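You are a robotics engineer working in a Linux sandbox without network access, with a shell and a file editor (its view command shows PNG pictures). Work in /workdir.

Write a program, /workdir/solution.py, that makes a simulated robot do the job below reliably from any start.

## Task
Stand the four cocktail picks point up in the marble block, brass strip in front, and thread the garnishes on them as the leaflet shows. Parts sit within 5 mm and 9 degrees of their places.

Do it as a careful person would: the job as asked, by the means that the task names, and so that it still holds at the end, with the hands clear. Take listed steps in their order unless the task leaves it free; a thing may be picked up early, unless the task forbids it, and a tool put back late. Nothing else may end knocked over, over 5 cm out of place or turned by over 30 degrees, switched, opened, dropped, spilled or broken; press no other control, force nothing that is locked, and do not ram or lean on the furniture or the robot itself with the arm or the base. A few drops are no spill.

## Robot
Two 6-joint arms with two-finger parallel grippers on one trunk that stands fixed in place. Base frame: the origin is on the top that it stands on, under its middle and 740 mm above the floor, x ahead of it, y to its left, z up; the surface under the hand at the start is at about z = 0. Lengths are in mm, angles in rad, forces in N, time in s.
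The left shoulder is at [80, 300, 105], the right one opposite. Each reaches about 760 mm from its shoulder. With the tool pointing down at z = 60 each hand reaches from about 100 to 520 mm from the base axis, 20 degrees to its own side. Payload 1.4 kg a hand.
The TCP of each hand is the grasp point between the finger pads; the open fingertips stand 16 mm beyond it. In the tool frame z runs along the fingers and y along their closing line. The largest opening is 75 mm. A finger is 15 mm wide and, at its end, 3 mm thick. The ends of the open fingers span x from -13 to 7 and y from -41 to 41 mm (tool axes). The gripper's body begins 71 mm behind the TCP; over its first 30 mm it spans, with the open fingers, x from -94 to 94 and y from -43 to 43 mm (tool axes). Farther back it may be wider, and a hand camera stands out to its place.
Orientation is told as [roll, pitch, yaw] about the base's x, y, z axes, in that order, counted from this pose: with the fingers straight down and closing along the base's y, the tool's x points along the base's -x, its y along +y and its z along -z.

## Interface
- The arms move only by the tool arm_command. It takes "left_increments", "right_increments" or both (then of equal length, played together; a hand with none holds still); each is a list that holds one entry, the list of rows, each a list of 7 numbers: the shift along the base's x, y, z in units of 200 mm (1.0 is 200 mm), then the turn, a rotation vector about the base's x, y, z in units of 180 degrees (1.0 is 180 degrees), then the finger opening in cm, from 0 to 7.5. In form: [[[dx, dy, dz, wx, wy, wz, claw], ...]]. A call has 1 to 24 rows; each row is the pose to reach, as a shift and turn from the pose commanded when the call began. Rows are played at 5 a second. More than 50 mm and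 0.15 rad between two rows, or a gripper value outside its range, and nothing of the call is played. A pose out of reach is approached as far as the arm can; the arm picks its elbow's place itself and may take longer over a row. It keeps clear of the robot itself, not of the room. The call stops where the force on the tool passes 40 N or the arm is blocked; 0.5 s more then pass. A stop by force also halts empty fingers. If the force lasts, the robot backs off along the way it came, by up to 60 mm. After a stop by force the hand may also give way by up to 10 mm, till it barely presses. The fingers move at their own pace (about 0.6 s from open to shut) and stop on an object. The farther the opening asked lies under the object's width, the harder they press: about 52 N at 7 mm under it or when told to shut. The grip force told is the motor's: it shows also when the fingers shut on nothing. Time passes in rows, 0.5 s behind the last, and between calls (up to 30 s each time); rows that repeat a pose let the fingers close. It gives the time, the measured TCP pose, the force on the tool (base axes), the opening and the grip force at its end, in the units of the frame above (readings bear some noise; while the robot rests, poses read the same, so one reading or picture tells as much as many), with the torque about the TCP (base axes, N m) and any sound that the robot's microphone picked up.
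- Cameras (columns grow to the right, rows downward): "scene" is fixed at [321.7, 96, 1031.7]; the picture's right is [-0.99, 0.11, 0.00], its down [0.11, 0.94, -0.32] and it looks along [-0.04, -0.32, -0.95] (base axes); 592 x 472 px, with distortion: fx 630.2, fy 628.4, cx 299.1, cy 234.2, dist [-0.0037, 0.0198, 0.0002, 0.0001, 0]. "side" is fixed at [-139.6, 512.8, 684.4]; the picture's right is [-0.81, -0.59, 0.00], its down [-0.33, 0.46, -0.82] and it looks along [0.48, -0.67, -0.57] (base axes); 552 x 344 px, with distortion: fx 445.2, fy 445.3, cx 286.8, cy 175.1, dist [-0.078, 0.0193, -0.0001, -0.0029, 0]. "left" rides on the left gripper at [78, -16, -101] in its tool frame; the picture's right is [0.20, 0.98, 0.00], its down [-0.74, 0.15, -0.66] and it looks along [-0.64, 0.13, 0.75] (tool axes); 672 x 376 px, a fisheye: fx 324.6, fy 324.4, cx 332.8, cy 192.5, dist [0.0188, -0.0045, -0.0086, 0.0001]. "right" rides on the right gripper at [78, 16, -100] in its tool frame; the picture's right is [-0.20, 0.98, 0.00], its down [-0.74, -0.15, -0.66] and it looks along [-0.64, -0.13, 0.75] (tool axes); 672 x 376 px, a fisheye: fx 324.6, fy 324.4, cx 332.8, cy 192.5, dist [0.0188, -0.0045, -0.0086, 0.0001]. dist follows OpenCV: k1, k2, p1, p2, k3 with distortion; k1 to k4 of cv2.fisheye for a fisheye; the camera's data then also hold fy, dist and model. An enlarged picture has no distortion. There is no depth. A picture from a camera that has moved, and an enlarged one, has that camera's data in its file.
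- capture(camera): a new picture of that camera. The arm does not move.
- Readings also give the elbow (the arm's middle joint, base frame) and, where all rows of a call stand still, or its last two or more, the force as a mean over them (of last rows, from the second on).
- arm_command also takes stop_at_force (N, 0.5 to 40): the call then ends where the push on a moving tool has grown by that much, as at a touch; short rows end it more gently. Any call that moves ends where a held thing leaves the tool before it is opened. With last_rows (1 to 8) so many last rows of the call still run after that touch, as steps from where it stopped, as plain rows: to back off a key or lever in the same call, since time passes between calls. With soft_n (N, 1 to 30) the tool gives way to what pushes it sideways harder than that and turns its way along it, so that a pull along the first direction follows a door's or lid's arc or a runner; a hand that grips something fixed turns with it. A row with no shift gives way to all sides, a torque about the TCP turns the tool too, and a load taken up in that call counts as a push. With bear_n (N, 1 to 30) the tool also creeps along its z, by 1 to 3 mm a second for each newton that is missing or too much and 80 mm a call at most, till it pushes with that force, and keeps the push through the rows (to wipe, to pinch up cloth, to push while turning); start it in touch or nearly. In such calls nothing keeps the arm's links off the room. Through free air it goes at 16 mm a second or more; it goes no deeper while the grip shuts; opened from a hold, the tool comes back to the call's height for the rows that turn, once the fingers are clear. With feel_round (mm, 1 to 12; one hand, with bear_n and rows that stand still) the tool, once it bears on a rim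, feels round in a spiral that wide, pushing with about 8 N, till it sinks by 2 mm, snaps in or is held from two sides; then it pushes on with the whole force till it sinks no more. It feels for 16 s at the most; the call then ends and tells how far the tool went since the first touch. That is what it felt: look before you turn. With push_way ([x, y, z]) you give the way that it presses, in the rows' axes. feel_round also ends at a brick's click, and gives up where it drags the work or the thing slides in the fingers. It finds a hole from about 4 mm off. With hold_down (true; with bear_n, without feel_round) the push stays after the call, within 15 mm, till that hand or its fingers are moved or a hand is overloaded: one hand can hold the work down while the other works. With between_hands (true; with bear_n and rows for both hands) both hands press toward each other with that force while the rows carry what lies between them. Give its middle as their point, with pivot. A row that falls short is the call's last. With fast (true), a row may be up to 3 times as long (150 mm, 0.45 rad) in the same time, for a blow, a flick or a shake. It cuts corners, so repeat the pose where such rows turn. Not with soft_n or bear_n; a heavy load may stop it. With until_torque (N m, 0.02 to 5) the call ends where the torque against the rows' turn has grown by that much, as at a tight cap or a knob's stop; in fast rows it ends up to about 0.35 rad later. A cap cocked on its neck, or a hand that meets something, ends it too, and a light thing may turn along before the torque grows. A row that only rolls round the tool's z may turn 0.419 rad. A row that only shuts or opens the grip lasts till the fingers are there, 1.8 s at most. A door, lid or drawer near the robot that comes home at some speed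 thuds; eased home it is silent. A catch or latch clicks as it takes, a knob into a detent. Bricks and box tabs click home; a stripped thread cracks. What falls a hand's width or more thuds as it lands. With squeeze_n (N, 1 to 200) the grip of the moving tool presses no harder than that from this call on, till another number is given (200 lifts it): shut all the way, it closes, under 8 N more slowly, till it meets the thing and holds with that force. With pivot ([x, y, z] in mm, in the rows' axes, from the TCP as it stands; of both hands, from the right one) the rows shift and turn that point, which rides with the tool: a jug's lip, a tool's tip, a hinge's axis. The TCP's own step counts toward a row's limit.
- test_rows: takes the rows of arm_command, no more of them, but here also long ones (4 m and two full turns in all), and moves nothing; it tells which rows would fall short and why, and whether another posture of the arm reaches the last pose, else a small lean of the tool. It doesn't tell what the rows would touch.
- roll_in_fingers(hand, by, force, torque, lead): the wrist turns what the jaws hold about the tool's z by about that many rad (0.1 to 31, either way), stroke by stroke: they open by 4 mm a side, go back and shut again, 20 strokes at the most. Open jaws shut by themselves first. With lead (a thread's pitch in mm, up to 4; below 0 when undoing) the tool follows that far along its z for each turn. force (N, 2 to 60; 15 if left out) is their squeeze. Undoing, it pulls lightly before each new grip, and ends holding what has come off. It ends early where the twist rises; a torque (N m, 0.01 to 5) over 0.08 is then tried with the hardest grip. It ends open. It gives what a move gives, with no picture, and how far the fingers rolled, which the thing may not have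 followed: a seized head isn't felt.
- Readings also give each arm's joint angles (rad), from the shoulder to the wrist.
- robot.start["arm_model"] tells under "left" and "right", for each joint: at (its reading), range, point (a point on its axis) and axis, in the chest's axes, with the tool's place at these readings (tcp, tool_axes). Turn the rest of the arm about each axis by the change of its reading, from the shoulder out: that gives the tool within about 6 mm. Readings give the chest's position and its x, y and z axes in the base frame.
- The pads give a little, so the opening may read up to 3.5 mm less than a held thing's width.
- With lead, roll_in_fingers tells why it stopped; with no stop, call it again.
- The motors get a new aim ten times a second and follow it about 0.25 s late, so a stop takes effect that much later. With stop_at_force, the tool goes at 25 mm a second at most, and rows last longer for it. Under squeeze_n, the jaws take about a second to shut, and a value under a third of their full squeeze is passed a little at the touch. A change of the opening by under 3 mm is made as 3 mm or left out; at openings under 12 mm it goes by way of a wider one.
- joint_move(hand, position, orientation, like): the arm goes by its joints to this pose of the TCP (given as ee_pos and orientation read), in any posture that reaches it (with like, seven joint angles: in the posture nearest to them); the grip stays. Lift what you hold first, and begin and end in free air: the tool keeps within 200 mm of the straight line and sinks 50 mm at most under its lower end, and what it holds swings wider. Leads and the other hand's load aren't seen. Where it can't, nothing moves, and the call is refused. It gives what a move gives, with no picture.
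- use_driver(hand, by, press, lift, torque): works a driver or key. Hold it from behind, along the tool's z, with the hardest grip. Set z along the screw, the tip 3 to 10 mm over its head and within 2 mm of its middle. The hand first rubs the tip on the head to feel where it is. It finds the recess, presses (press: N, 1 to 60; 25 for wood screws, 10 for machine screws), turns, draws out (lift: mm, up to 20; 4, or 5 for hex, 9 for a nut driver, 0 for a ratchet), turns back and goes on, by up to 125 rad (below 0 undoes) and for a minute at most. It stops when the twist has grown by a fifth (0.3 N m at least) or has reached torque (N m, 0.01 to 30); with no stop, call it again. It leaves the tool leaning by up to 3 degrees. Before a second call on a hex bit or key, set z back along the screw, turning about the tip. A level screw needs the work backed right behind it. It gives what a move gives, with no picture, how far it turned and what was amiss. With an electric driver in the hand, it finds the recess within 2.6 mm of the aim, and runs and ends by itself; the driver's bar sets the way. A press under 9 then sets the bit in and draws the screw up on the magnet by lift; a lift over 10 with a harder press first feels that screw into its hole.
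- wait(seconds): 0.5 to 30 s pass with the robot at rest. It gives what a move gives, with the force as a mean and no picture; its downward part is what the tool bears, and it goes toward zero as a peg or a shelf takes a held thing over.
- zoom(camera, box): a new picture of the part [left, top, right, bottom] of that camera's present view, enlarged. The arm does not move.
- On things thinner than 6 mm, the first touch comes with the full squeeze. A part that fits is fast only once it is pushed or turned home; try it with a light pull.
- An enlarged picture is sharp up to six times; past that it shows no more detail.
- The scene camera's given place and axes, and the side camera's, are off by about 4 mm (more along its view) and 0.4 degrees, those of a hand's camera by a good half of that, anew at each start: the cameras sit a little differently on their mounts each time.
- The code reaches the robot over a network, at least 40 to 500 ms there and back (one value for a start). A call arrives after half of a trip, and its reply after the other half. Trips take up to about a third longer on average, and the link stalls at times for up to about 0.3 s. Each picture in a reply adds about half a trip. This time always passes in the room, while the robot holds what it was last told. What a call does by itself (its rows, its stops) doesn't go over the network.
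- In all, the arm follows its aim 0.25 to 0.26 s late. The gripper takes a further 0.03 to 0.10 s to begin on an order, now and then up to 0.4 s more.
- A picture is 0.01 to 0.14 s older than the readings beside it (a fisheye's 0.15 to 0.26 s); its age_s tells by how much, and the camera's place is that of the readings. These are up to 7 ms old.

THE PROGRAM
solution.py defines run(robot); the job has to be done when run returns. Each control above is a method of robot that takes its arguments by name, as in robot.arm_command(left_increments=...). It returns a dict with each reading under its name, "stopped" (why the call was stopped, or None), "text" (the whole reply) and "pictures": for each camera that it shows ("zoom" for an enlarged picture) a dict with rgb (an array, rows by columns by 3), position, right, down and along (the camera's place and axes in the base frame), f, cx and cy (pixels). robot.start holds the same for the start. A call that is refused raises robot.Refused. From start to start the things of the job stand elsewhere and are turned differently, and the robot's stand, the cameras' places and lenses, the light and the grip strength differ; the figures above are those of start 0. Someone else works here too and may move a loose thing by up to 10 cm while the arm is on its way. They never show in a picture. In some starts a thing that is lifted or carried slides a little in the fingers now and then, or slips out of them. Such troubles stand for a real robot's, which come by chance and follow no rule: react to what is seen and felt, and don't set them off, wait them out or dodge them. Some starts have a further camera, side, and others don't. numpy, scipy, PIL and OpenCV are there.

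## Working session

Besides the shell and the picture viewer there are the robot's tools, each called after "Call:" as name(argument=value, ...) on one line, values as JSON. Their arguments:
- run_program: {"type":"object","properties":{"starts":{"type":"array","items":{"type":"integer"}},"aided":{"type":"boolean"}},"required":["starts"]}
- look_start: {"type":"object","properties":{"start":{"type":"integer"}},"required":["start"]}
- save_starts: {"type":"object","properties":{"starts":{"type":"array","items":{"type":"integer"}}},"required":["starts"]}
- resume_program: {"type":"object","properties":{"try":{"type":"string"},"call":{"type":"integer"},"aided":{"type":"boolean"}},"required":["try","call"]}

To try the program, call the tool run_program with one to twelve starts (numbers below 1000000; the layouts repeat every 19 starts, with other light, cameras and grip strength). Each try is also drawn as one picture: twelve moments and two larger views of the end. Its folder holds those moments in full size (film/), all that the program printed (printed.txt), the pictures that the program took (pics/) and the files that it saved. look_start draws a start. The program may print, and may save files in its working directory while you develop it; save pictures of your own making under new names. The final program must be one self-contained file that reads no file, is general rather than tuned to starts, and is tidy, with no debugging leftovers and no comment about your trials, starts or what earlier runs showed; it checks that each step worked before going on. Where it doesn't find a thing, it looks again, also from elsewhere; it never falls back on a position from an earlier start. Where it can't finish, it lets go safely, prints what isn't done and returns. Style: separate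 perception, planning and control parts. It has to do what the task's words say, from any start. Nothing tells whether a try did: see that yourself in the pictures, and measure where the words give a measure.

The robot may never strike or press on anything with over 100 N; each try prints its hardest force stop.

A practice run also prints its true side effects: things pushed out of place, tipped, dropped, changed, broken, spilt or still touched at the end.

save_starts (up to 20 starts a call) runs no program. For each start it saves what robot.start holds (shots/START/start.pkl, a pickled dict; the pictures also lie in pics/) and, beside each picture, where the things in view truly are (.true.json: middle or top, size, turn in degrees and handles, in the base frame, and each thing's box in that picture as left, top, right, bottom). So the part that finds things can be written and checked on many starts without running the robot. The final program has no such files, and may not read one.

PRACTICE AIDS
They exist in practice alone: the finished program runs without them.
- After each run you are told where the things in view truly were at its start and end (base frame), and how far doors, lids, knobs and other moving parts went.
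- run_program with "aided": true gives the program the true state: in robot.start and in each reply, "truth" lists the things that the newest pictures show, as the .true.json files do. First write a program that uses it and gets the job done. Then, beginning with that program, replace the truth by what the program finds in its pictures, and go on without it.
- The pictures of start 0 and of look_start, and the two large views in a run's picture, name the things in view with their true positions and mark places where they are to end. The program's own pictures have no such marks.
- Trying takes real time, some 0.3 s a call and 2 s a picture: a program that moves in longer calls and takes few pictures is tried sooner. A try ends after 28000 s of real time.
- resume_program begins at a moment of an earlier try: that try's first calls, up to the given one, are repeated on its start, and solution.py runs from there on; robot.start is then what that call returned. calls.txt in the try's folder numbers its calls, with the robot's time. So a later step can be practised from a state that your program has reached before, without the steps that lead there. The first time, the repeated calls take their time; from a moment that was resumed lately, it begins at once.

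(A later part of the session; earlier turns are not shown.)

View /workdir/v/a.png

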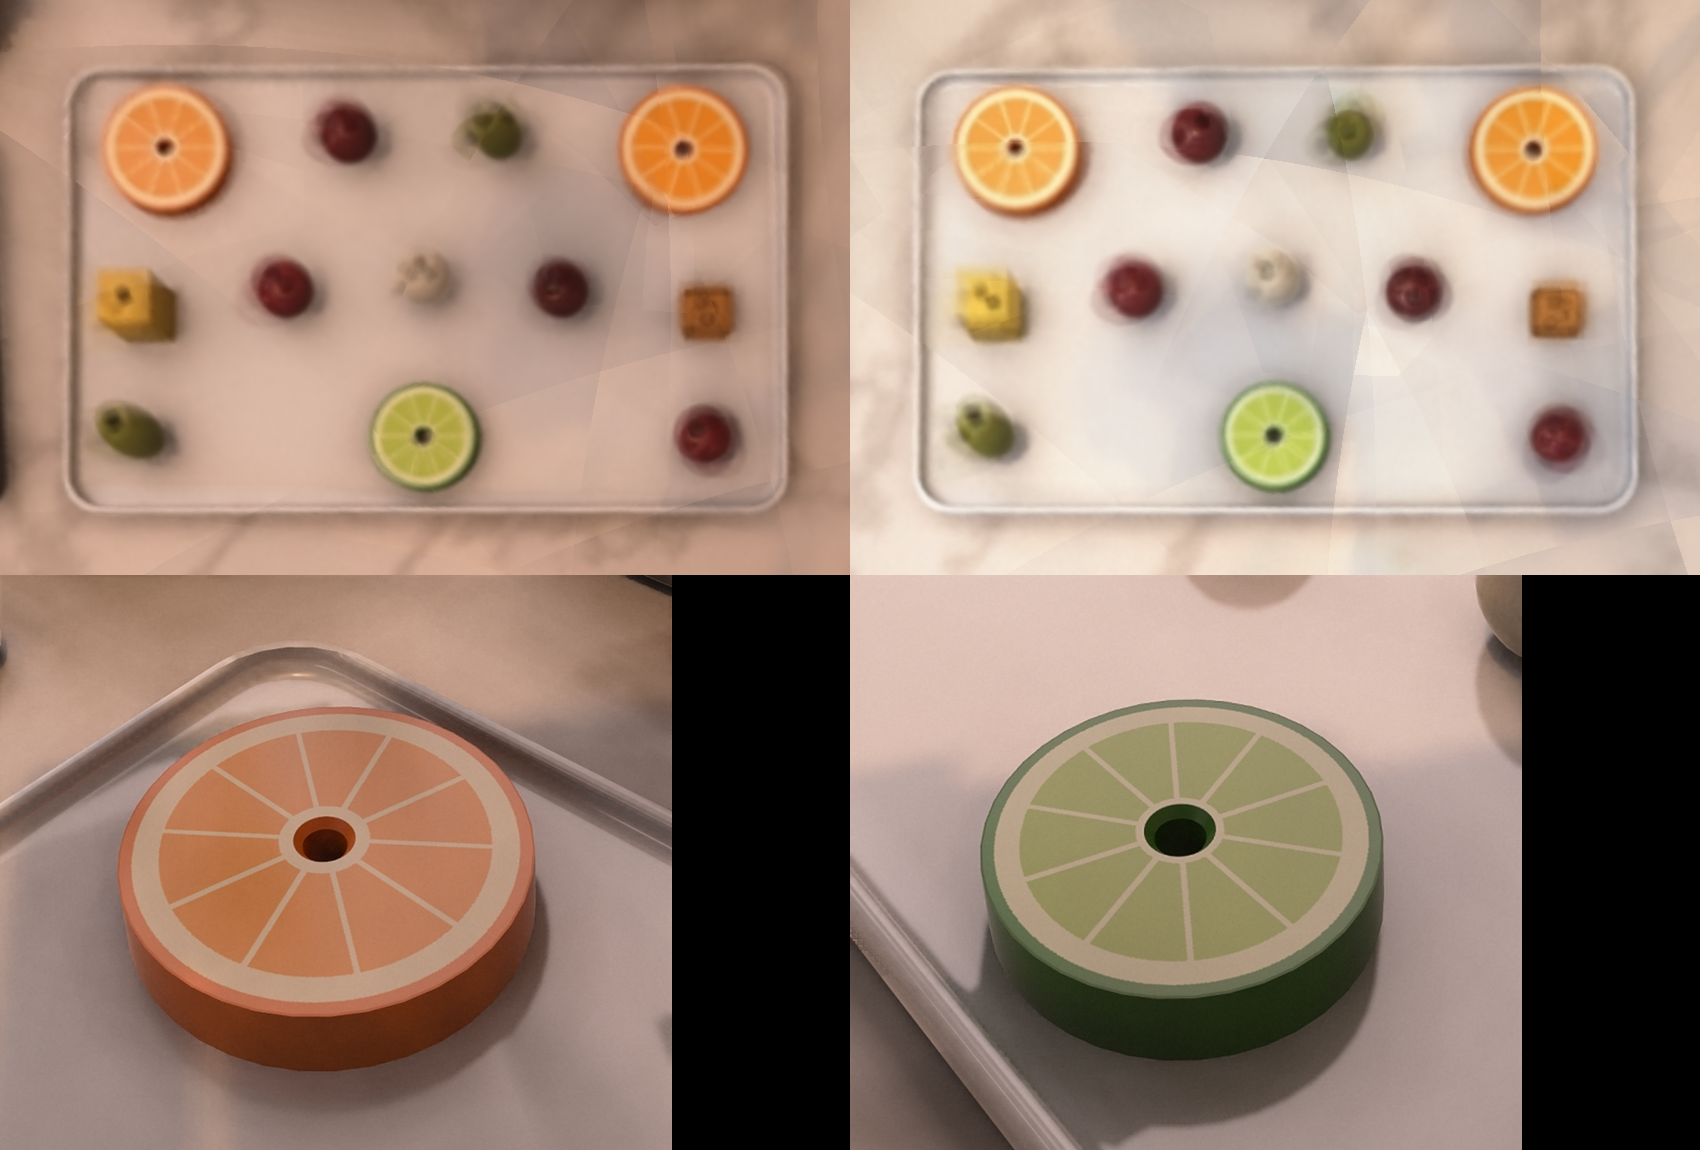

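```bash
cd /workdir && ls && wc -l src/*.py dev/*.py && cat src/a_base.py src/b_things.py
```

```text
ba.py
bias.py
build.py
dev
dips.py
dv.py
ed.py
fits.py
geo.py
kin.py
lib.py
mont.py
pb.py
pics
probe_base.py
runs
shots
show.py
solution.py
src
src_014
start0
t1.py
t10.py
t11.py
t12.py
t13.py
t14.py
t15.py
t16.py
t17.py
t18.py
t19.py
t2.py
t20.py
t21.py
t22.py
t23.py
t24.py
t25.py
t26.py
t27.py
t28.py
t29.py
t3.py
t30.py
t31.py
t32.py
t33.py
t34.py
t35.py
t36.py
t37.py
t38.py
t4.py
t5.py
t6.py
t7.py
t8.py
t9.py
v
  210 src/a_base.py
  131 src/b_things.py
  222 src/c_camera.py
  284 src/d_find.py
   39 src/e_eye.py
  149 src/f_plan.py
  144 src/g_arm.py
  175 src/h_job.py
   81 dev/log.py
   23 dev/probe.py
   15 dev/rest.py
   12 dev/selfc.py
 1485 total
"""Stands four cocktail picks in the marble block and threads the garnishes on them.

The right arm does the work. It first learns its own kinematic errors from its hand camera,
then measures every part before gripping it, in the fingers, and after setting it. The left
hand holds its camera beside the block, so that each fit is seen from two sides.

Parts of this file: geometry, the things of the job, perception, planning, control, the job.
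Lengths are in mm and angles in rad.
"""
from collections import namedtuple
from itertools import combinations, product

import cv2
import numpy as np
from scipy import sparse
from scipy.sparse.csgraph import connected_components
from scipy.sparse.linalg import spsolve
from scipy.spatial import ConvexHull
from scipy.spatial.transform import Rotation


class Setback(Exception):
    """A step did not work out; it may be tried again."""


# ======================================================================================
# Geometry
# ======================================================================================

UP = np.array([0.0, 0.0, 1.0])
FINGERS_DOWN = np.diag([-1.0, 1.0, -1.0])
DEG = np.pi / 180


def length(v):
    return np.linalg.norm(v, axis=-1)


def unit(v):
    return v / (length(v)[..., None] + 1e-12)


def skew(v):
    """The matrices that take the cross product with v."""
    return np.cross(np.eye(3), np.asarray(v, float)[..., None, :])


def turn(vector):
    """Rotation matrices from rotation vectors."""
    vector = np.asarray(vector, float)
    angle, k = length(vector)[..., None, None], skew(unit(vector))
    return np.eye(3) + np.sin(angle) * k + (1 - np.cos(angle)) * k @ k


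def turn_between(first, second):
    """The rotation vectors, in base axes, that take the first axes to the second."""
    matrix = second @ np.swapaxes(first, -1, -2)
    return Rotation.from_matrix(matrix.reshape(-1, 3, 3)).as_rotvec().reshape(matrix.shape[:-1])


def swing(first, second):
    """The smallest rotation that takes the first direction to the second."""
    axis = np.cross(first, second)
    return turn(unit(axis) * np.arctan2(length(axis), first @ second))


def wrap(angle, period=2 * np.pi):
    return (angle + period / 2) % period - period / 2


def tool_axes(heading, tilt):
    """Tool axes with a level closing line and the fingers tilted toward the heading."""
    heading, tilt = np.asarray(heading)[..., None], np.asarray(tilt)[..., None]
    return turn(heading * UP) @ turn(tilt * [0, -1, 0]) @ FINGERS_DOWN


class Pose:
    """A place p with axes R (as columns), or an array of them."""

    def __init__(self, p, R=np.eye(3)):
        self.p, self.R = np.asarray(p, float), R

    def __matmul__(self, other):
        return Pose(self.p + (self.R @ other.p[..., None])[..., 0], self.R @ other.R)

    def inverse(self):
        return Pose(-self.p @ self.R, self.R.T)

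    def outward(self, points):
        """Points given in this frame, told in the frame around it."""
        return np.asarray(points, float) @ self.R.T + self.p

    def inward(self, points):
        return (np.asarray(points, float) - self.p) @ self.R

    def shifted(self, shift):
        return Pose(self.p + shift, self.R)

    @property
    def axis(self):
        return self.R[..., 2]

    @property
    def yaw(self):
        """The turn about the vertical; for the tool, its heading."""
        return np.arctan2(-self.R[..., 0, 1], self.R[..., 1, 1])


class Solid:
    """The convex hull of some corners."""

    def __init__(self, corners):
        hull = ConvexHull(corners)
        self.corners = hull.points[hull.vertices]
        self.planes = np.unique(hull.equations.round(4), axis=0)

    def distance(self, points):
        """A lower bound of the distance; below zero inside."""
        return (points @ self.planes[:, :3].T + self.planes[:, 3]).max(-1)

    def hides(self, points, eye, margin):
        """Whether the solid, grown by the margin, lies between the eye and each point."""
        outside = points @ self.planes[:, :3].T + self.planes[:, 3] - margin
        rate = (eye - points) @ self.planes[:, :3].T + 1e-9
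        crossing = -outside / rate
        enters = np.where(rate < 0, crossing, 0).max(-1)
        leaves = np.where(rate > 0, crossing, 1).min(-1)
        return np.maximum(enters, 0) < np.minimum(leaves, 1)


def box(xs, ys, zs):
    return Solid(list(product(xs, ys, zs)))


def ring(radius, z, x=0.0, y=0.0, count=48):
    angle = np.arange(count) * 2 * np.pi / count
    return np.c_[x + radius * np.cos(angle), y + radius * np.sin(angle), np.full(count, z)]


def rectangle(half_x, y0, y1, z):
    return np.array([[-half_x, y0, z], [half_x, y0, z], [half_x, y1, z], [-half_x, y1, z]], float)


def turned(profile):
    """A convex solid of revolution from (radius, z) pairs."""
    return Solid(np.vstack([ring(radius, z) for radius, z in profile]))


def along_loop(loop, spacing):
    """Evenly spaced points on a closed line, with its direction at each."""
    sides = np.roll(loop, -1, axis=0) - loop
    ends = np.cumsum(length(sides))
    count = max(8, int(ends[-1] / spacing))
    way = (np.arange(count) + 0.5) * ends[-1] / count
    side = np.searchsorted(ends, way)
    direction = unit(sides[side])
    return loop[side] + sides[side] - direction * (ends[side] - way)[:, None], direction


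class Kinematics:
    """An arm's nominal chain. All methods take arrays of postures or poses, too."""

    JOINTS = [0, 1, 3, 4, 5, 6]

    def __init__(self, start, side):
        model = start["arm_model"][side]
        chest = Pose(start["chest position"], np.array(start["chest axes"], float).T)
        self.home = np.array(model["at"])[self.JOINTS]
        self.low, self.high = np.array(model["range"])[self.JOINTS].T
        self.pivots = chest.outward(np.array(model["point"])[self.JOINTS])
        self.axes = unit(np.array(model["axis"])[self.JOINTS] @ chest.R.T)
        axes = Rotation.from_matrix(np.array(model["tool_axes"]).T).as_matrix()
        self.tool = chest @ Pose(model["tcp"], axes)

    def chain(self, q):
        """The tool's pose, and a point on each joint's axis and its direction."""
        link = Pose(np.zeros(q.shape[:-1] + (3,)), np.broadcast_to(np.eye(3), q.shape[:-1] + (3, 3)))
        pivots, axes = [], []
        for joint, (pivot, axis) in enumerate(zip(self.pivots, self.axes)):
            pivots.append(link.R @ pivot + link.p)
            axes.append(link.R @ axis)
            R = turn((q[..., joint, None] - self.home[joint]) * axis)
            link = link @ Pose(pivot - R @ pivot, R)
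        return link @ self.tool, np.stack(pivots, -2), np.stack(axes, -2)

    def pose(self, q):
        return self.chain(q)[0]

    def solve(self, pose, near=None):
        """The posture for a pose, whatever the joints' ranges; NaN where the arm is too short."""
        wrist = (pose @ Pose(self.tool.inward(self.pivots[5]))).p - self.pivots[0]
        q = np.zeros(wrist.shape[:-1] + (6,)) + (self.home if near is None else near)
        if near is None:
            q[..., 0] = np.arctan2(wrist[..., 1], wrist[..., 0]) * self.axes[0, 2]
        for _ in range(30):
            tool, pivots, axes = self.chain(q)
            miss = np.concatenate([pose.p - tool.p, 200 * turn_between(tool.R, pose.R)], -1)
            if length(miss).max() < 0.01:
                break
            slope = np.concatenate([np.cross(axes, tool.p[..., None, :] - pivots), 200 * axes], -1)
            normal = slope @ np.swapaxes(slope, -1, -2) + 10 * np.eye(6)
            step = np.linalg.solve(normal, slope @ miss[..., None])[..., 0]
            q = q + step / np.maximum(1, np.abs(step).max(-1, keepdims=True) / 0.35)
        return np.where(length(miss)[..., None] < 0.5, q, np.nan)

    def slack(self, q):
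        """How far the tightest joint is from the end of its range."""
        return np.nan_to_num(np.minimum(q - self.low, self.high - q).min(-1), nan=-1.0)


# ======================================================================================
# The things of the job
# ======================================================================================

class Shape:
    """Convex solids and lines drawn on them. The origin is under the middle, z is up."""

    def __init__(self, name, solids, marks=(), spacing=1.5, yaws=None, colour=None, bore=()):
        self.name, self.solids, self.spacing, self.colour = name, solids, spacing, colour
        self.yaws = yaws  # the range of turns in which it is looked for; None if it is round
        self.lines = marks
        self.marks = [along_loop(mark, min(spacing, 1.2) if np.ptp(mark[:, 0]) < 15 else spacing) for mark in marks]
        self.bore = [along_loop(mark, 0.3) for mark in bore]  # from above, its shadow shows instead of the marks
        self.corners = np.vstack([solid.corners for solid in solids])
        self.height, self.width = self.corners[:, 2].max(), 2 * self.corners[:, 1].max()
        self.radius = length(self.corners[:, :2]).max()
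        self.bounds = box(*zip(self.corners.min(0), self.corners.max(0)))
        self.relief = max([0] + [-solids[0].distance(mark).min() for mark in (*marks, *bore)])  # how deep marks are sunk
        self.skin = np.vstack([self.edges(eye)[0] for eye in ring(1000, 500, count=5)])[::3]

    def edges(self, eye):
        """The points and directions of the outlines and marks that show from the eye."""
        facing = swing(UP, unit(UP * self.height / 2 - eye))
        loops = list(self.bore if self.bore and facing[2, 2] < -0.7 else self.marks)
        for solid in self.solids:
            seen = (solid.corners - eye) @ facing
            flat = (1000 * seen[:, :2] / seen[:, 2:]).astype(np.float32)
            outline = cv2.convexHull(flat, returnPoints=False)[:, 0]
            loops.append(along_loop(solid.corners[outline], self.spacing))
        points, directions = map(np.vstack, zip(*loops))
        shown = ~self.hides(points, eye, -0.25 - self.relief)
        return points[shown], directions[shown]

    def hides(self, points, eye, margin):
        hidden = self.bounds.hides(points, eye, margin)
        hidden[hidden] = np.any([solid.hides(points[hidden], eye, margin) for solid in self.solids], axis=0)
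        return hidden

    def squashed(self, width):
        """The shape pressed to this width along its y."""
        scale = [1, min(width / self.width, 1), 1]
        return Shape(self.name, [Solid(solid.corners * scale) for solid in self.solids],
                     [line * scale for line in self.lines], self.spacing, self.yaws, self.colour)


# A thing's doubt is the covariance of its shift and turn, in its own axes.
Thing = namedtuple("Thing", "shape pose doubt", defaults=[0.0])
Colour = namedtuple("Colour", "hues saturations darkest", defaults=[0.0])  # ranges, the hues in degrees


def corners(*things):
    return np.vstack([thing.pose.outward(thing.shape.corners) for thing in things])


def ball(name, radius, height, colour, rim=True, barrel=False):
    """A ball or a barrel with flat ends, bored along its axis. The rim of the upper end may show."""
    way, bulge = np.linspace(-1, 1, 17), radius - END_RADIUS
    radii = radius - bulge * way ** 2 if barrel else np.sqrt(radius ** 2 - bulge * (radius + END_RADIUS) * way ** 2)
    marks = [ring(MOUTH_RADIUS, height)] + [ring(END_RADIUS, height)] * rim
    return Shape(name, [turned(zip(radii, height / 2 * (1 + way)))], marks, colour=colour, bore=[ring(2.5, height - 1.1)] * rim)


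def wheel(name, radius, height, colour):
    """A slice with rings of rind and pith round its bore."""
    marks = [ring(mark, height) for mark in (0.932 * radius, 0.803 * radius, 0.222 * radius, MOUTH_RADIUS)]
    return Shape(name, [turned([(radius, 0), (radius, height)])], marks, 2.0, colour=colour)


def cube(name, side, height, colour):
    half = side / 2
    marks = [rectangle(half, -half, half, height), ring(3.15, height)]
    return Shape(name, [box((-half, half), (-half, half), (0, height))], marks, yaws=(-45 * DEG, 45 * DEG), colour=colour)


MOUTH_RADIUS, END_RADIUS = 3.75, 6.1
CHERRY = ball("cherry", 11.35, 19.4, Colour((-35, 14), (0.25, 1)), rim=False)
OLIVE = ball("olive", 10.0, 24.3, Colour((48, 100), (0.3, 1)), barrel=True)
ONION = ball("pearl onion", 10.5, 17.3, Colour((-180, 180), (0, 0.27), 0.45))
ORANGE = wheel("orange wheel", 25.0, 8.0, Colour((8, 48), (0.25, 1)))
LIME = wheel("lime wheel", 21.0, 8.0, Colour((58, 140), (0.2, 1)))
GINGER = cube("candied ginger", 18.0, 12.8, Colour((14, 39), (0.35, 1)))
PINEAPPLE = cube("pineapple cube", 20.0, 18.0, Colour((39, 65), (0.3, 1)))
GARNISHES = (ORANGE, LIME, CHERRY, OLIVE, PINEAPPLE, GINGER, ONION)

COLLAR_TOP, PICK_LENGTH, SHAFT_RADIUS = 44.0, 118.0, 1.6
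PIVOT_HEIGHT = 12.0  # a pick has play in its hole and leans about this point
SHAFT = turned([(SHAFT_RADIUS, 40), (SHAFT_RADIUS, 112), (0.3, PICK_LENGTH)])
PICK = Shape("pick", [turned([(3.0, 0), (4.0, 1), (4.0, 38)]),
                      turned([(6, 35), (7, 36), (7, 43), (6, COLLAR_TOP)]), SHAFT])

# The leaflet: the block's seats from left to right with the brass strip in front, each from the bottom up.
RECIPE = ((PICK, CHERRY, ORANGE, CHERRY), (PICK, GINGER, LIME, CHERRY),
          (PICK, OLIVE, ONION, OLIVE), (PICK, PINEAPPLE, ORANGE, CHERRY))

BLOCK_TOP = 34.0
BLOCK_SEATS = np.array([[x, 8.0, 9.0] for x in (-93, -31, 31, 93)])  # where the picks' feet stand
BLOCK = Shape("marble block", [box((-127.5, 127.5), (-35, 35), (0, BLOCK_TOP))],
              [rectangle(110, -31, -23, BLOCK_TOP + 0.3), rectangle(110, 13, 21, -35.3)[:, [0, 2, 1]]]
              + [ring(4.5, BLOCK_TOP - 1.0, x, y) for x, y, _ in BLOCK_SEATS], 4.0, (-135 * DEG, -45 * DEG))

HOLDER_SEATS = np.array([[x, 0.0, 5.0] for x in (-67.5, -22.5, 22.5, 67.5)])
HOLDER = Shape("pick holder", [box((-87.5, 87.5), (-23, 23), (0, 26))],
               [rectangle(87.5, -23, 23, 26)] + [ring(5.7, 26, x, y) for x, y, _ in HOLDER_SEATS], 4.0, (0, np.pi),
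               Colour((15, 50), (0.2, 1)))

TRAY_FLOOR = 4.0


def finger(side):
    """A finger with its carrier, in the tool's frame when shut."""
    sections = [((-4.5, 4.2), 3, 16), ((-30, 7), 8, -10), ((-62, 7), 19, -40), ((-94, 7), 23, -50), ((-94, 7), 25, -62)]
    corners = [list(product(xs, (0, side * thickness), (z,))) for xs, thickness, z in sections]
    solids = [Solid(lower + upper) for lower, upper in zip(corners, corners[1:])]
    return Shape("finger", solids + [box((-94, 7), (-side * 40, side * 26), (-71, -61))])


FINGERS = {side: finger(side) for side in (-1, 1)}
FINGER_CORNER = np.array([4.2, 0.0, 16.0])  # the lowest point of the tilted fingers
HAND_BODY = Shape("hand", [box((-94, 8), (-44, 44), (-90, -71)), box((-100, -12), (-32, 32), (-200, -90))])
HAND_CAMERA = Shape("camera", [Solid([(x, y, z) for y in (-1, 35) for x, z in
                                      ((66, -109), (89, -88), (106, -107), (83, -129))]),
                               Solid([(x, y + dy, z + dz) for x, y, z in ((-14, 4, -126), (80, 16, -110))
                                      for dy, dz in product((-6, 6), repeat=2)])])


def hand_things(tool, opening):
    """The fingers and the gripper's body as things."""
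    fingers = [Thing(shape, tool @ Pose([0, side * opening / 2, 0])) for side, shape in FINGERS.items()]
    return fingers + [Thing(HAND_BODY, tool)]
```

```bash
cd /workdir && cat src/c_camera.py src/d_find.py
```

```text
# ======================================================================================
# Perception: cameras and the arm's calibration
# ======================================================================================

FAINT_EDGE = 3.0  # grey levels


def camera_pose(picture):
    axes = np.array([picture["right"], picture["down"], picture["along"]]).T
    return Pose(picture["position"], Rotation.from_matrix(axes).as_matrix())


class View:
    """A picture with its lens and the camera's pose."""

    OPPONENT_COLOURS = np.array([[0.33, 0.34, 0.33], [1, -1, 0], [0.4, 0.4, -0.8]], np.float32)

    def __init__(self, picture, pose=None):
        self.rgb = picture["rgb"]
        self.pose = pose or camera_pose(picture)
        self.size = np.array(self.rgb.shape[1::-1])
        self.focal = np.array([picture["f"], picture.get("fy", picture["f"])])
        self.centre = np.array([picture["cx"], picture["cy"]])
        self.model, self.dist = picture.get("model"), picture.get("dist")
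        self.tones = self.rgb.astype(np.float32) @ self.OPPONENT_COLOURS.T
        brightness = self.tones[::8, ::8, 0]
        self.white = 1 + np.median(self.rgb[::8, ::8][brightness >= np.median(brightness)], axis=0)
        self.screens = []  # the things that may stand in the way of the view
        self._slopes = {}

    def _distort(self, x):
        r2 = np.minimum((x * x).sum(-1, keepdims=True), 100) + 1e-12
        if self.model == "fisheye":
            angle = np.arctan(np.sqrt(r2))
            return x * angle / np.sqrt(r2) * np.polyval([*self.dist[::-1], 1], angle ** 2)
        if self.dist is None:
            return x
        k1, k2, p1, p2, k3 = self.dist
        r2, p = np.minimum(r2, 2), np.array([p2, p1])
        return x * (np.polyval([k3, k2, k1, 1], r2) + 2 * (x @ p)[..., None]) + r2 * p

    def lens(self, local):
        """The pixels of points given in the camera's frame."""
        return self._distort(local[..., :2] / np.maximum(local[..., 2:], 1e-3)) * self.focal + self.centre

    def project(self, points):
        return self.lens(self.pose.inward(points))

    def rays(self, pixels):
        """Unit directions in the camera's frame."""
        wanted = (pixels - self.centre) / self.focal
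        x = wanted.copy()
        for _ in range(40):
            x *= (length(wanted) / (length(self._distort(x)) + 1e-12))[..., None]
        return unit(np.concatenate([x, np.ones_like(x[..., :1])], -1))

    def shows(self, points, margin=0.7, others=()):
        """Which points lie in the picture and behind nothing."""
        pixels = self.project(points)
        shown = ((pixels > 3) & (pixels < self.size - 4)).all(-1) & (unit(points - self.pose.p) @ self.pose.axis > 0.52)
        for thing in (*self.screens, *others):
            shown[shown] = ~thing.shape.hides(thing.pose.inward(points[shown]), thing.pose.inward(self.pose.p), margin)
        return shown

    def slopes(self, blur):
        blur = max(0.8, round(2 * blur) / 2)
        if blur not in self._slopes:
            self._slopes[blur] = slope_field(self.tones, blur)
        return self._slopes[blur]

    def scale(self, point):
        """Pixels per mm at a point."""
        across = unit(np.cross(point - self.pose.p, self.pose.R[:, 1]))
        return length(self.project(point + across) - self.project(point))


def sample(image, pixels):
    """The image's values at a two-dimensional array of pixels."""
    return cv2.remap(image, pixels.astype(np.float32), None, cv2.INTER_LINEAR, borderMode=cv2.BORDER_REPLICATE)


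def slope_field(tones, blur):
    """The squared slope of the tones: its size, and its direction as a vector at twice the angle."""
    smooth = cv2.GaussianBlur(tones, (0, 0), blur)
    x, y = (cv2.Scharr(smooth, -1, *order, scale=np.hypot(blur, 1) / 32) for order in ((1, 0), (0, 1)))
    total = np.ones((1, 3), np.float32)
    return np.dstack([cv2.transform(part, total) for part in (x * x + y * y, x * x - y * y, 2 * x * y)])


def doubled(directions):
    """Unit vectors at twice the angle of the normals to these directions."""
    x, y = np.moveaxis(unit(directions[..., :2]), -1, 0)
    return np.stack([y * y - x * x, -2 * x * y], -1)


def edge_strength(slopes):
    """Slopes scaled so that any distinct edge counts as one, whatever its contrast."""
    return slopes[..., 1:] / (slopes[..., :1] + FAINT_EDGE ** 2)


class Calibration:
    """How the true joints and the hand camera's mount differ from what is read.

    Each joint has an offset, a gain error, a sag under the hand's weight and some play.
    They are found by a bundle adjustment over features that several hand pictures show.
    """

    PLAY = 0.0027  # the motor's way across half of a joint's play
    SPREAD = np.r_[[0.002, 0.03, 0.03, 0.04, 0.04, 0.08], [0.005] * 6, [0.02] * 6,
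                   [0.003, 0.0003, 0.0003, 0.0003, 0.0015, 0.001], [2.5] * 3, [0.005] * 3]
    JITTER = np.array([0.0012, 0.0004, 0.0005, 0.0006, 0.0008, 0.0006])  # left over at any one posture
    PIXEL_NOISE = 0.001  # rad

    def __init__(self, kinematics, mount):
        self.kinematics, self.nominal_mount = kinematics, mount
        self.errors = np.zeros(len(self.SPREAD))
        self.shots, self.matches = [], []
        self.landmarks = np.zeros((0, 3))  # the places of the features that fit well

    def _causes(self, q, play):
        """What each of a joint's four errors is multiplied by."""
        tool, pivots, axes = self.kinematics.chain(q)
        weight = (tool @ Pose([-44, 0, -130])).p[..., None, :]
        lever = (axes * np.cross(UP, weight - pivots)).sum(-1) / 400
        return np.stack([np.ones_like(q), q - self.kinematics.home, lever, play + 0 * q], -2)

    def _deviation(self, q, play):
        return (self._causes(q, play) * self.errors[:24].reshape(4, 6)).sum(-2)

    def joints(self, motors, play=0.0):
        return motors + self._deviation(motors, play)

    def motors(self, joints):
        return joints - self._deviation(joints - self._deviation(joints, 0.0), 0.0)

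    @property
    def mount(self):
        """The camera's pose in the tool's frame."""
        return Pose(self.nominal_mount.p + self.errors[24:27], turn(self.errors[27:]) @ self.nominal_mount.R)

    def add(self, view, motors, play):
        """Takes in a hand picture and matches its features with those of the earlier ones."""
        sift = cv2.SIFT_create(1500, contrastThreshold=0.015, enable_precise_upscale=True)
        spots, looks = sift.detectAndCompute(cv2.cvtColor(view.rgb, cv2.COLOR_RGB2GRAY), None)
        if len(spots) < 20:
            return
        rays = view.rays(np.array([spot.pt for spot in spots]))
        looks = np.sqrt(looks / looks.sum(1, keepdims=True))
        first = sum(len(shot["rays"]) for shot in self.shots)
        for shot in self.shots:
            unlike = 1 - looks @ shot["looks"].T
            best, second = np.partition(unlike, 1, axis=1)[:, :2].T
            partner = unlike.argmin(1)
            mutual = unlike.argmin(0)[partner] == np.arange(len(rays))
            on_hand = length(rays - shot["rays"][partner]) < 0.01
            good = np.flatnonzero((best < 0.55 * second) & mutual & ~on_hand)
            self.matches.append(np.c_[first + good, shot["first"] + partner[good]])
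        self.shots.append(dict(rays=rays, looks=looks, first=first, motors=motors, play=play))

    def adjust(self):
        """Fits the errors to all pictures so far; returns how many sightings agree with the fit."""
        motors, play = (np.array([shot[key] for shot in self.shots]) for key in ("motors", "play"))
        jitter = np.zeros_like(motors)
        for gate in (0.1, 0.02, 0.006):
            cameras = self.kinematics.pose(self.joints(motors, play) + jitter) @ self.mount
            shot, ray, point, places = self._tracks(cameras, gate)
            if len(places) < 20:
                return 0
            for _ in range(5):
                misses = self._improve(motors, play, jitter, shot, ray, point, places)
        agrees = misses < 2 * self.PIXEL_NOISE
        self.landmarks = places[np.bincount(point, agrees) > 3]
        return int(agrees.sum())

    def _tracks(self, cameras, gate):
        """Joins the matches into points; gives each sighting's shot, ray and point, and the points."""
        ray = np.vstack([shot["rays"] for shot in self.shots])
        shot = np.repeat(np.arange(len(self.shots)), [len(shot["rays"]) for shot in self.shots])
        eye, way = cameras.p[shot], np.einsum("nij,nj->ni", cameras.R[shot], ray)
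        a, b = np.vstack(self.matches).T
        meet = np.abs((unit(np.cross(eye[a] - eye[b], way[b])) * way[a]).sum(1)) < gate
        links = sparse.coo_matrix((np.ones(meet.sum()), (a[meet], b[meet])), (len(ray),) * 2)
        count, point = connected_components(links, directed=False)
        across = np.eye(3) - way[:, :, None] * way[:, None, :]
        normal, pull, worst = np.zeros((count, 3, 3)), np.zeros((count, 3, 1)), np.zeros(count)
        np.add.at(normal, point, across)
        np.add.at(pull, point, across @ eye[:, :, None])
        places = np.linalg.solve(normal + 1e-9 * np.eye(3), pull)[..., 0]
        np.maximum.at(worst, point, length(unit(places[point] - eye) - way))
        good = (np.bincount(point) > 2) & (np.linalg.eigvalsh(normal)[:, 0] > 0.01) & (worst < 1.5 * gate)
        used = good[point]
        return shot[used], ray[used], (np.cumsum(good) - 1)[point[used]], places[good]

    def _improve(self, motors, play, jitter, shot, ray, point, places):
        """One Gauss-Newton step on the errors, the jitter and the places, all changed in place."""
        tools, pivots, axes = self.kinematics.chain(self.joints(motors, play) + jitter)
        cameras = tools @ self.mount
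        way, sight = np.einsum("nij,nj->ni", cameras.R[shot], ray), places[point] - cameras.p[shot]
        miss = unit(sight) - way
        usual = max(1.5 * self.PIXEL_NOISE, 2 * np.median(length(miss)))
        weight = 1.5 / np.hypot(usual, length(miss))

        by_place = (np.eye(3) - unit(sight)[:, :, None] * unit(sight)[:, None, :]) / length(sight)[:, None, None]
        sweep = np.cross(axes, cameras.p[:, None] - pivots)
        by_joint = skew(way) @ axes[shot].swapaxes(1, 2) - by_place @ sweep[shot].swapaxes(1, 2)
        by_error = (by_joint[:, :, None] * self._causes(motors, play)[shot, None]).reshape(-1, 3, 24)
        slopes = np.concatenate([by_error, -by_place @ tools.R[shot], skew(way) @ tools.R[shot],
                                 by_joint, by_place], 2) * weight[:, None, None]
        shared, own = len(self.errors), len(self.errors) + jitter.size
        columns = np.c_[np.tile(np.arange(shared), (len(shot), 1)), shared + 6 * shot[:, None] + np.arange(6),
                        own + 3 * point[:, None] + np.arange(3)].repeat(3, axis=0)
        slope = sparse.csr_matrix((slopes.ravel(), columns.ravel(), np.arange(len(columns) + 1) * columns.shape[1]))
        prior = np.r_[self.SPREAD, np.tile(self.JITTER, len(motors)), np.full(places.size, 1e3)] ** -2
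        pull = slope.T @ (miss * weight[:, None]).ravel()
        pull[:own] += prior[:own] * np.r_[self.errors, jitter.ravel()]
        step = spsolve((slope.T @ slope + sparse.diags(prior)).tocsc(), -pull)
        self.errors += step[:shared]
        jitter += step[shared:own].reshape(-1, 6)
        places += step[own:].reshape(-1, 3)
        return length(miss)


# ======================================================================================
# Perception: finding and measuring things
# ======================================================================================

SEEN = 0.42  # the share of a thing's edges that must show for it to count as seen


def loosened(thing, level, height, yaw=0.0, lean=0.0):
    """The thing with more doubt about its pose."""
    spread = np.kron(np.eye(2), thing.pose.R.T) * [level, level, height, lean, lean, yaw * bool(thing.shape.yaws)]
    spread[:3, 3:] = skew(min(thing.shape.height / 2, PIVOT_HEIGHT) * UP) @ spread[3:, 3:]
    return thing._replace(doubt=thing.doubt + spread @ spread.T)


def as_gripped(thing, tool, opening):
    """The thing in the tool's frame, once the fingers have centred it, squared it up and squashed it."""
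    pose = tool.inverse() @ thing.pose
    axes, middle = swing(pose.R[:, 1], np.array([0.0, 1.0, 0.0])) @ pose.R, thing.shape.height / 2 * UP
    shape = thing.shape if thing.shape is PICK else thing.shape.squashed(opening + 1.1)
    doubt = np.diag([0.6, 0.8, 0.4, 0.015, 0.015, 0.015 * bool(shape.yaws)]) ** 2
    return Thing(shape, Pose(pose.outward(middle) * [1, 0, 1] - axes @ middle, axes), doubt)


def slid(thing, shift, lean):
    """The held thing with doubt about how it has slid and turned between the fingers."""
    spread = np.diag([shift, 0.1 * shift, shift, 0.1 * lean, lean, 0.1 * lean * bool(thing.shape.yaws)])
    spread[:3, 3:] = skew(thing.shape.height / 2 * UP) @ spread[3:, 3:]
    return thing._replace(doubt=thing.doubt + spread @ spread.T)


def nudged(pose, change):
    return pose @ Pose(change[..., :3], turn(change[..., 3:]))


def shown_edges(shape, pose, view, others):
    """The points and directions, in the shape's frame, of those of its edges that the view shows."""
    points, directions = shape.edges(pose.inward(view.pose.p))
    shown = view.shows(pose.outward(points), others=others)
    return points[shown], directions[shown]


def likely_changes(thing, views, others, freedom, count):
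    """Tries poses within the thing's doubt; gives the best few, as multiples of the freedom."""
    outlines = []
    for view in views:
        points, directions = shown_edges(thing.shape, thing.pose, view, others)
        if len(points) > 5:
            every = 1 + len(points) // 100
            points, ends = points[::every], (points + directions)[::every]
            normals = doubled(view.project(thing.pose.outward(ends)) - view.project(thing.pose.outward(points)))
            outlines.append((view, points, normals, view.slopes(0.5 * view.scale(thing.pose.p))))

    def merits(changes):
        poses, total = nudged(thing.pose, changes @ freedom.T), 0.0
        for view, points, normals, slopes in outlines:
            pixels = view.project(points @ poses.R.swapaxes(1, 2) + poses.p[:, None])
            total += (edge_strength(sample(slopes, pixels)) * normals).sum((1, 2))
        return total / max(1, sum(len(outline[1]) for outline in outlines)) - 0.01 * length(changes) ** 2

    scatter = np.random.default_rng(0).normal(size=(max(1500, 500 * count), 6))
    felt = length(freedom[:3].T) + length(freedom[3:].T) * length(thing.shape.bounds.corners).max()
    changes = 1.3 * scatter * (felt > 0.3)
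    merit, best = merits(changes), []
    while len(best) < count and merit.max() > -1:
        top = changes[merit.argmax()]
        near = top + scatter[:150] * (felt > 0.3) / np.maximum(1.5 * felt, 2)
        best.append(near[merits(near).argmax()])
        merit[length((changes - top) * felt) < 2] = -1
    return best


def edge_misses(shape, pose, view, others, reach):
    """For each shown edge point: the way to the picture's edge, its trust, and its slope by the pose."""
    points, directions = shown_edges(shape, pose, view, others)
    if len(points) == 0:
        return np.zeros(0), np.zeros(0), np.zeros((0, 6))
    scale, pixels = view.scale(pose.outward(points.mean(0))), view.project(pose.outward(points))
    by_shift = (view.project(pose.outward(points[:, None] + 0.1 * np.eye(3))) - pixels[:, None]) / 0.1
    along = unit(np.einsum("ni,nij->nj", directions, by_shift))
    normals = along[:, ::-1] * [1, -1]
    reach = max(reach * scale, 0.8)
    steps = np.arange(-int(2.5 * reach) - 1, int(2.5 * reach) + 2)
    slopes = sample(view.slopes(0.15 * scale), pixels[:, None] + steps[:, None] * normals[:, None])
    steep = np.sqrt(slopes[..., 0])
    before, here, after = steep[:, :-2], steep[:, 1:-1], steep[:, 2:]
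    ways = steps[1:-1] + (after - before) / np.maximum(2 * (2 * here - before - after), 1e-3)
    strength = (edge_strength(slopes[:, 1:-1]) * doubled(along)[:, None]).sum(-1).clip(0)
    trust = strength * (here > np.maximum(before, after)) * np.exp(-0.5 * (ways / reach) ** 2)
    chosen = np.arange(len(points)), (trust * np.sqrt(here)).argmax(1)
    push = np.einsum("nij,nj->ni", by_shift, normals) / scale
    return ways[chosen] / scale, trust[chosen], np.c_[push, np.cross(points, push)]


def measure(thing, views, others=(), guesses=3):
    """Fits the thing's edges to the views. Gives the thing, and the share of its edges that were seen."""
    variances, directions = np.linalg.eigh(thing.doubt)
    freedom, fits = directions * np.sqrt(variances.clip(0)), []
    for change in likely_changes(thing, views, others, freedom, 1 if len(views) > 2 else guesses):
        for reach in (1.0, 0.7, 0.5, 0.35, 0.35):
            pose = nudged(thing.pose, freedom @ change)
            normal, pull, trusts = np.eye(6), -change, []
            for view in views:
                ways, trust, slope = edge_misses(thing.shape, pose, view, others, reach)
                noise = np.hypot(0.08, 0.25 / view.scale(pose.p))
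                weighted = (slope @ freedom).T * trust / (max(len(trust), 40) * noise ** 2)
                normal, pull = normal + weighted @ slope @ freedom, pull + weighted @ ways
                trusts.extend(trust)
            change = change + np.linalg.solve(normal, pull)
        support = sum(trusts) / max(len(trusts), 15)
        fitted = Thing(thing.shape, nudged(thing.pose, freedom @ change), freedom @ np.linalg.solve(normal, freedom.T))
        fits.append((support - 0.005 * change @ change, fitted, support))
    return max(fits, key=lambda fit: fit[0])[1:]


def measured(thing, view, others):
    thing, support = measure(thing, [view], others)
    if support < SEEN:
        raise Setback(f"the {thing.shape.name} is not seen where it should be")
    return thing


def triangulated(thing, near, side, others):
    """The thing as the near view shows it, at the distance that the side view tells, if that shows it."""
    ranged, support = measure(loosened(thing, 0, 1.5), [side], [*others, *near.screens])
    return measured(loosened(ranged, 0, 1.5) if support > SEEN else thing, near, others)


def colour_of(thing, views):
    """The thing's hue, saturation and brightness, against the white of each picture."""
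    middle, colours = thing.shape.height / 2 * UP, []
    for view in views:
        rim, _ = thing.shape.edges(thing.pose.inward(view.pose.p))
        spots = thing.pose.outward(middle + (rim - middle) * np.array([0.5, 0.65, 0.8])[:, None, None])
        colours.extend(sample(view.rgb, view.project(spots)).reshape(-1, 3) / view.white)
    return cv2.cvtColor(np.median(colours, axis=0).astype(np.float32)[None, None], cv2.COLOR_RGB2HSV)[0, 0]


def has_its_colour(thing, views):
    if thing.shape.colour is None:
        return True
    hue, saturation, brightness = colour_of(thing, views)
    (low, high), (palest, fullest), darkest = thing.shape.colour
    return (hue - low) % 360 <= high - low and palest <= saturation <= fullest and brightness >= darkest


def overlaps(thing, others):
    middle = thing.pose.outward(thing.shape.height / 2 * UP)
    return any(solid.distance(other.pose.inward(middle)) < 4 for other in others for solid in other.shape.solids)


class Survey:
    """Finds things anywhere on the table, by their edges in top views made from many pictures."""

    STEP, COARSE = 1.25, 8  # mm a cell; cells between the points that are projected exactly
    CORNER, CELLS = np.array([60.0, -640.0]), (56 * 8, 80 * 8)

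    def __init__(self, views):
        self.views, self._levels = views, {}
        coarse = np.stack(np.meshgrid(*(np.arange(n // self.COARSE) for n in self.CELLS)), -1)
        self.grid = self.CORNER + ((coarse + 0.5) * self.COARSE - 0.5) * self.STEP

    @staticmethod
    def sharpness(view, points):
        """How well the view shows level detail at these points."""
        sight = view.pose.p - points
        return view.shows(points, margin=3.0) * (200 * sight[..., 2] / length(sight) ** 2) ** 2

    def best_views(self, point, count=6):
        sharpness = np.array([self.sharpness(view, point[None])[0] for view in self.views])
        return [self.views[index] for index in np.argsort(-sharpness)[:count] if sharpness[index] > 0]

    def level(self, z):
        """The edges at this height, as a mean over the views."""
        if z not in self._levels:
            points, total, weights = np.insert(self.grid, 2, z, axis=-1), 0.0, 0.05
            for view in self.views:
                weight = cv2.resize(self.sharpness(view, points).astype(np.float32), self.CELLS)[..., None]
                top_view = sample(view.tones, cv2.resize(view.project(points), self.CELLS))
                total, weights = total + weight * edge_strength(slope_field(top_view, 0.9)), weights + weight
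            self._levels[z] = total / weights
        return self._levels[z]

    def guesses(self, shape, z):
        """Poses at which the edges of the shape's top match, the best first."""
        points, directions = shape.edges(1e4 * UP)
        top = points[:, 2] > shape.height - 12.5
        points, directions, heights = points[top], directions[top], 3 * np.round((z + points[top, 2]) / 3)
        yaws = np.arange(*shape.yaws, 4 / shape.radius) if shape.yaws else [0.0]
        half, scores = int(shape.radius / self.STEP) + 2, []
        for yaw in yaws:
            R, score = turn(yaw * UP), 0.0
            columns, rows = np.round((points @ R.T)[:, :2] / self.STEP).astype(int).T + half
            for height in np.unique(heights):
                pattern = np.zeros((2 * half + 1, 2 * half + 1, 2), np.float32)
                np.add.at(pattern, (rows, columns), doubled(directions @ R.T) * (heights == height)[:, None])
                score += sum(cv2.filter2D(self.level(height)[..., k], -1, pattern[..., k],
                                          borderType=cv2.BORDER_CONSTANT) for k in (0, 1))
            scores.append(score / len(points))
        score, best_yaw = np.max(scores, axis=0), np.take(yaws, np.argmax(scores, axis=0))
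        while score.max() > 0.1:
            _, _, _, cell = cv2.minMaxLoc(score)
            yield Pose([*(self.CORNER + self.STEP * np.array(cell)), z], turn(best_yaw[cell[::-1]] * UP))
            cv2.circle(score, cell, 8, 0, -1)

    def check(self, thing, known):
        """Measures a thing that may stand at a known place."""
        views = self.best_views(thing.pose.outward(min(thing.shape.height, COLLAR_TOP) * UP))
        if not views or not has_its_colour(thing, views):
            return thing, 0.0
        return measure(loosened(thing, 1.5, 1.5, 0.05, 0.04), views, known)

    def find(self, shape, z, count=1, known=()):
        """Up to so many things of this shape that stand at this height, the surest first."""
        fits = []
        for pose, _ in zip(self.guesses(shape, z), range(60)):
            taken = [*known, *(thing for thing, support in fits if support > 0.6)]
            views = self.best_views(pose.outward(shape.height * UP))
            thing = loosened(Thing(shape, pose), 2.0, 2.5, 2 / shape.radius)
            if len(views) > 1 and not overlaps(thing, taken) and has_its_colour(thing, views):
                fits.append(measure(thing, views, known))
            if len(fits) > count + 2:
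                break
        found = []
        for thing, support in sorted(fits, key=lambda fit: -fit[1]):
            if support > SEEN and not overlaps(thing, found):
                found.append(thing)
        return found[:count]


class Scene:
    """Where the things of the job were last seen."""

    def __init__(self):
        self.block = self.holder = None
        self.loose, self.stacks = [], [[] for _ in RECIPE]

    def things(self, without=None):
        things = [self.block, self.holder, *self.loose, *sum(self.stacks, [])]
        return [thing for thing in things if thing is not None and thing is not without]

    def missing(self):
        """The seats and shapes that are still to be set, in the leaflet's order."""
        return [(seat, shapes[layer]) for layer in range(len(RECIPE[0])) for seat, shapes in enumerate(RECIPE)
                if layer >= len(self.stacks[seat])]

    def hole(self, seat):
        return self.block.pose.outward([*BLOCK_SEATS[seat, :2], BLOCK_TOP])

    def seated_pick(self, seat):
        return Thing(PICK, self.block.pose @ Pose(BLOCK_SEATS[seat]))

    def goal(self, seat):
        """The place of the next part at this seat of the block."""
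        height = sum(COLLAR_TOP if thing.shape is PICK else thing.shape.height for thing in self.stacks[seat])
        return self.block.pose @ Pose(BLOCK_SEATS[seat] + height * UP)

    def mouth(self, seat):
        """Where the next part's foot enters: the top of the hole, or the pick's point."""
        stack = self.stacks[seat]
        return stack[0].pose.outward(PICK_LENGTH * UP) if stack else self.hole(seat)

    def take_in(self, survey):
        """Finds everything anew."""
        blocks = survey.find(BLOCK, 0.0)
        if not blocks:
            raise Setback("the marble block is not seen")
        self.block, self.loose, table = blocks[0], [], blocks[0].pose.p[2]
        self.holder = next(iter(survey.find(HOLDER, table, 1, blocks)), None)
        counts, self.stacks = [len(stack) for stack in self.stacks], [[] for _ in RECIPE]
        for seat, (shapes, count) in enumerate(zip(RECIPE, counts)):
            for layer, shape in enumerate(shapes[:count + 1]):
                thing, support = survey.check(Thing(shape, self.goal(seat)), self.things())
                if layer < count or support > SEEN:
                    self.stacks[seat].append(thing)
        if self.holder is not None:
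            table = self.holder.pose.p[2]
            picks = [survey.check(Thing(PICK, Pose(seat)), self.things()) for seat in self.holder.pose.outward(HOLDER_SEATS)]
            self.loose += [pick for pick, support in picks if support > SEEN]
        wanted = [shape for _, shape in self.missing()]
        for shape in GARNISHES:
            if shape in wanted:
                self.loose += survey.find(shape, table + TRAY_FLOOR, wanted.count(shape), self.things())
```

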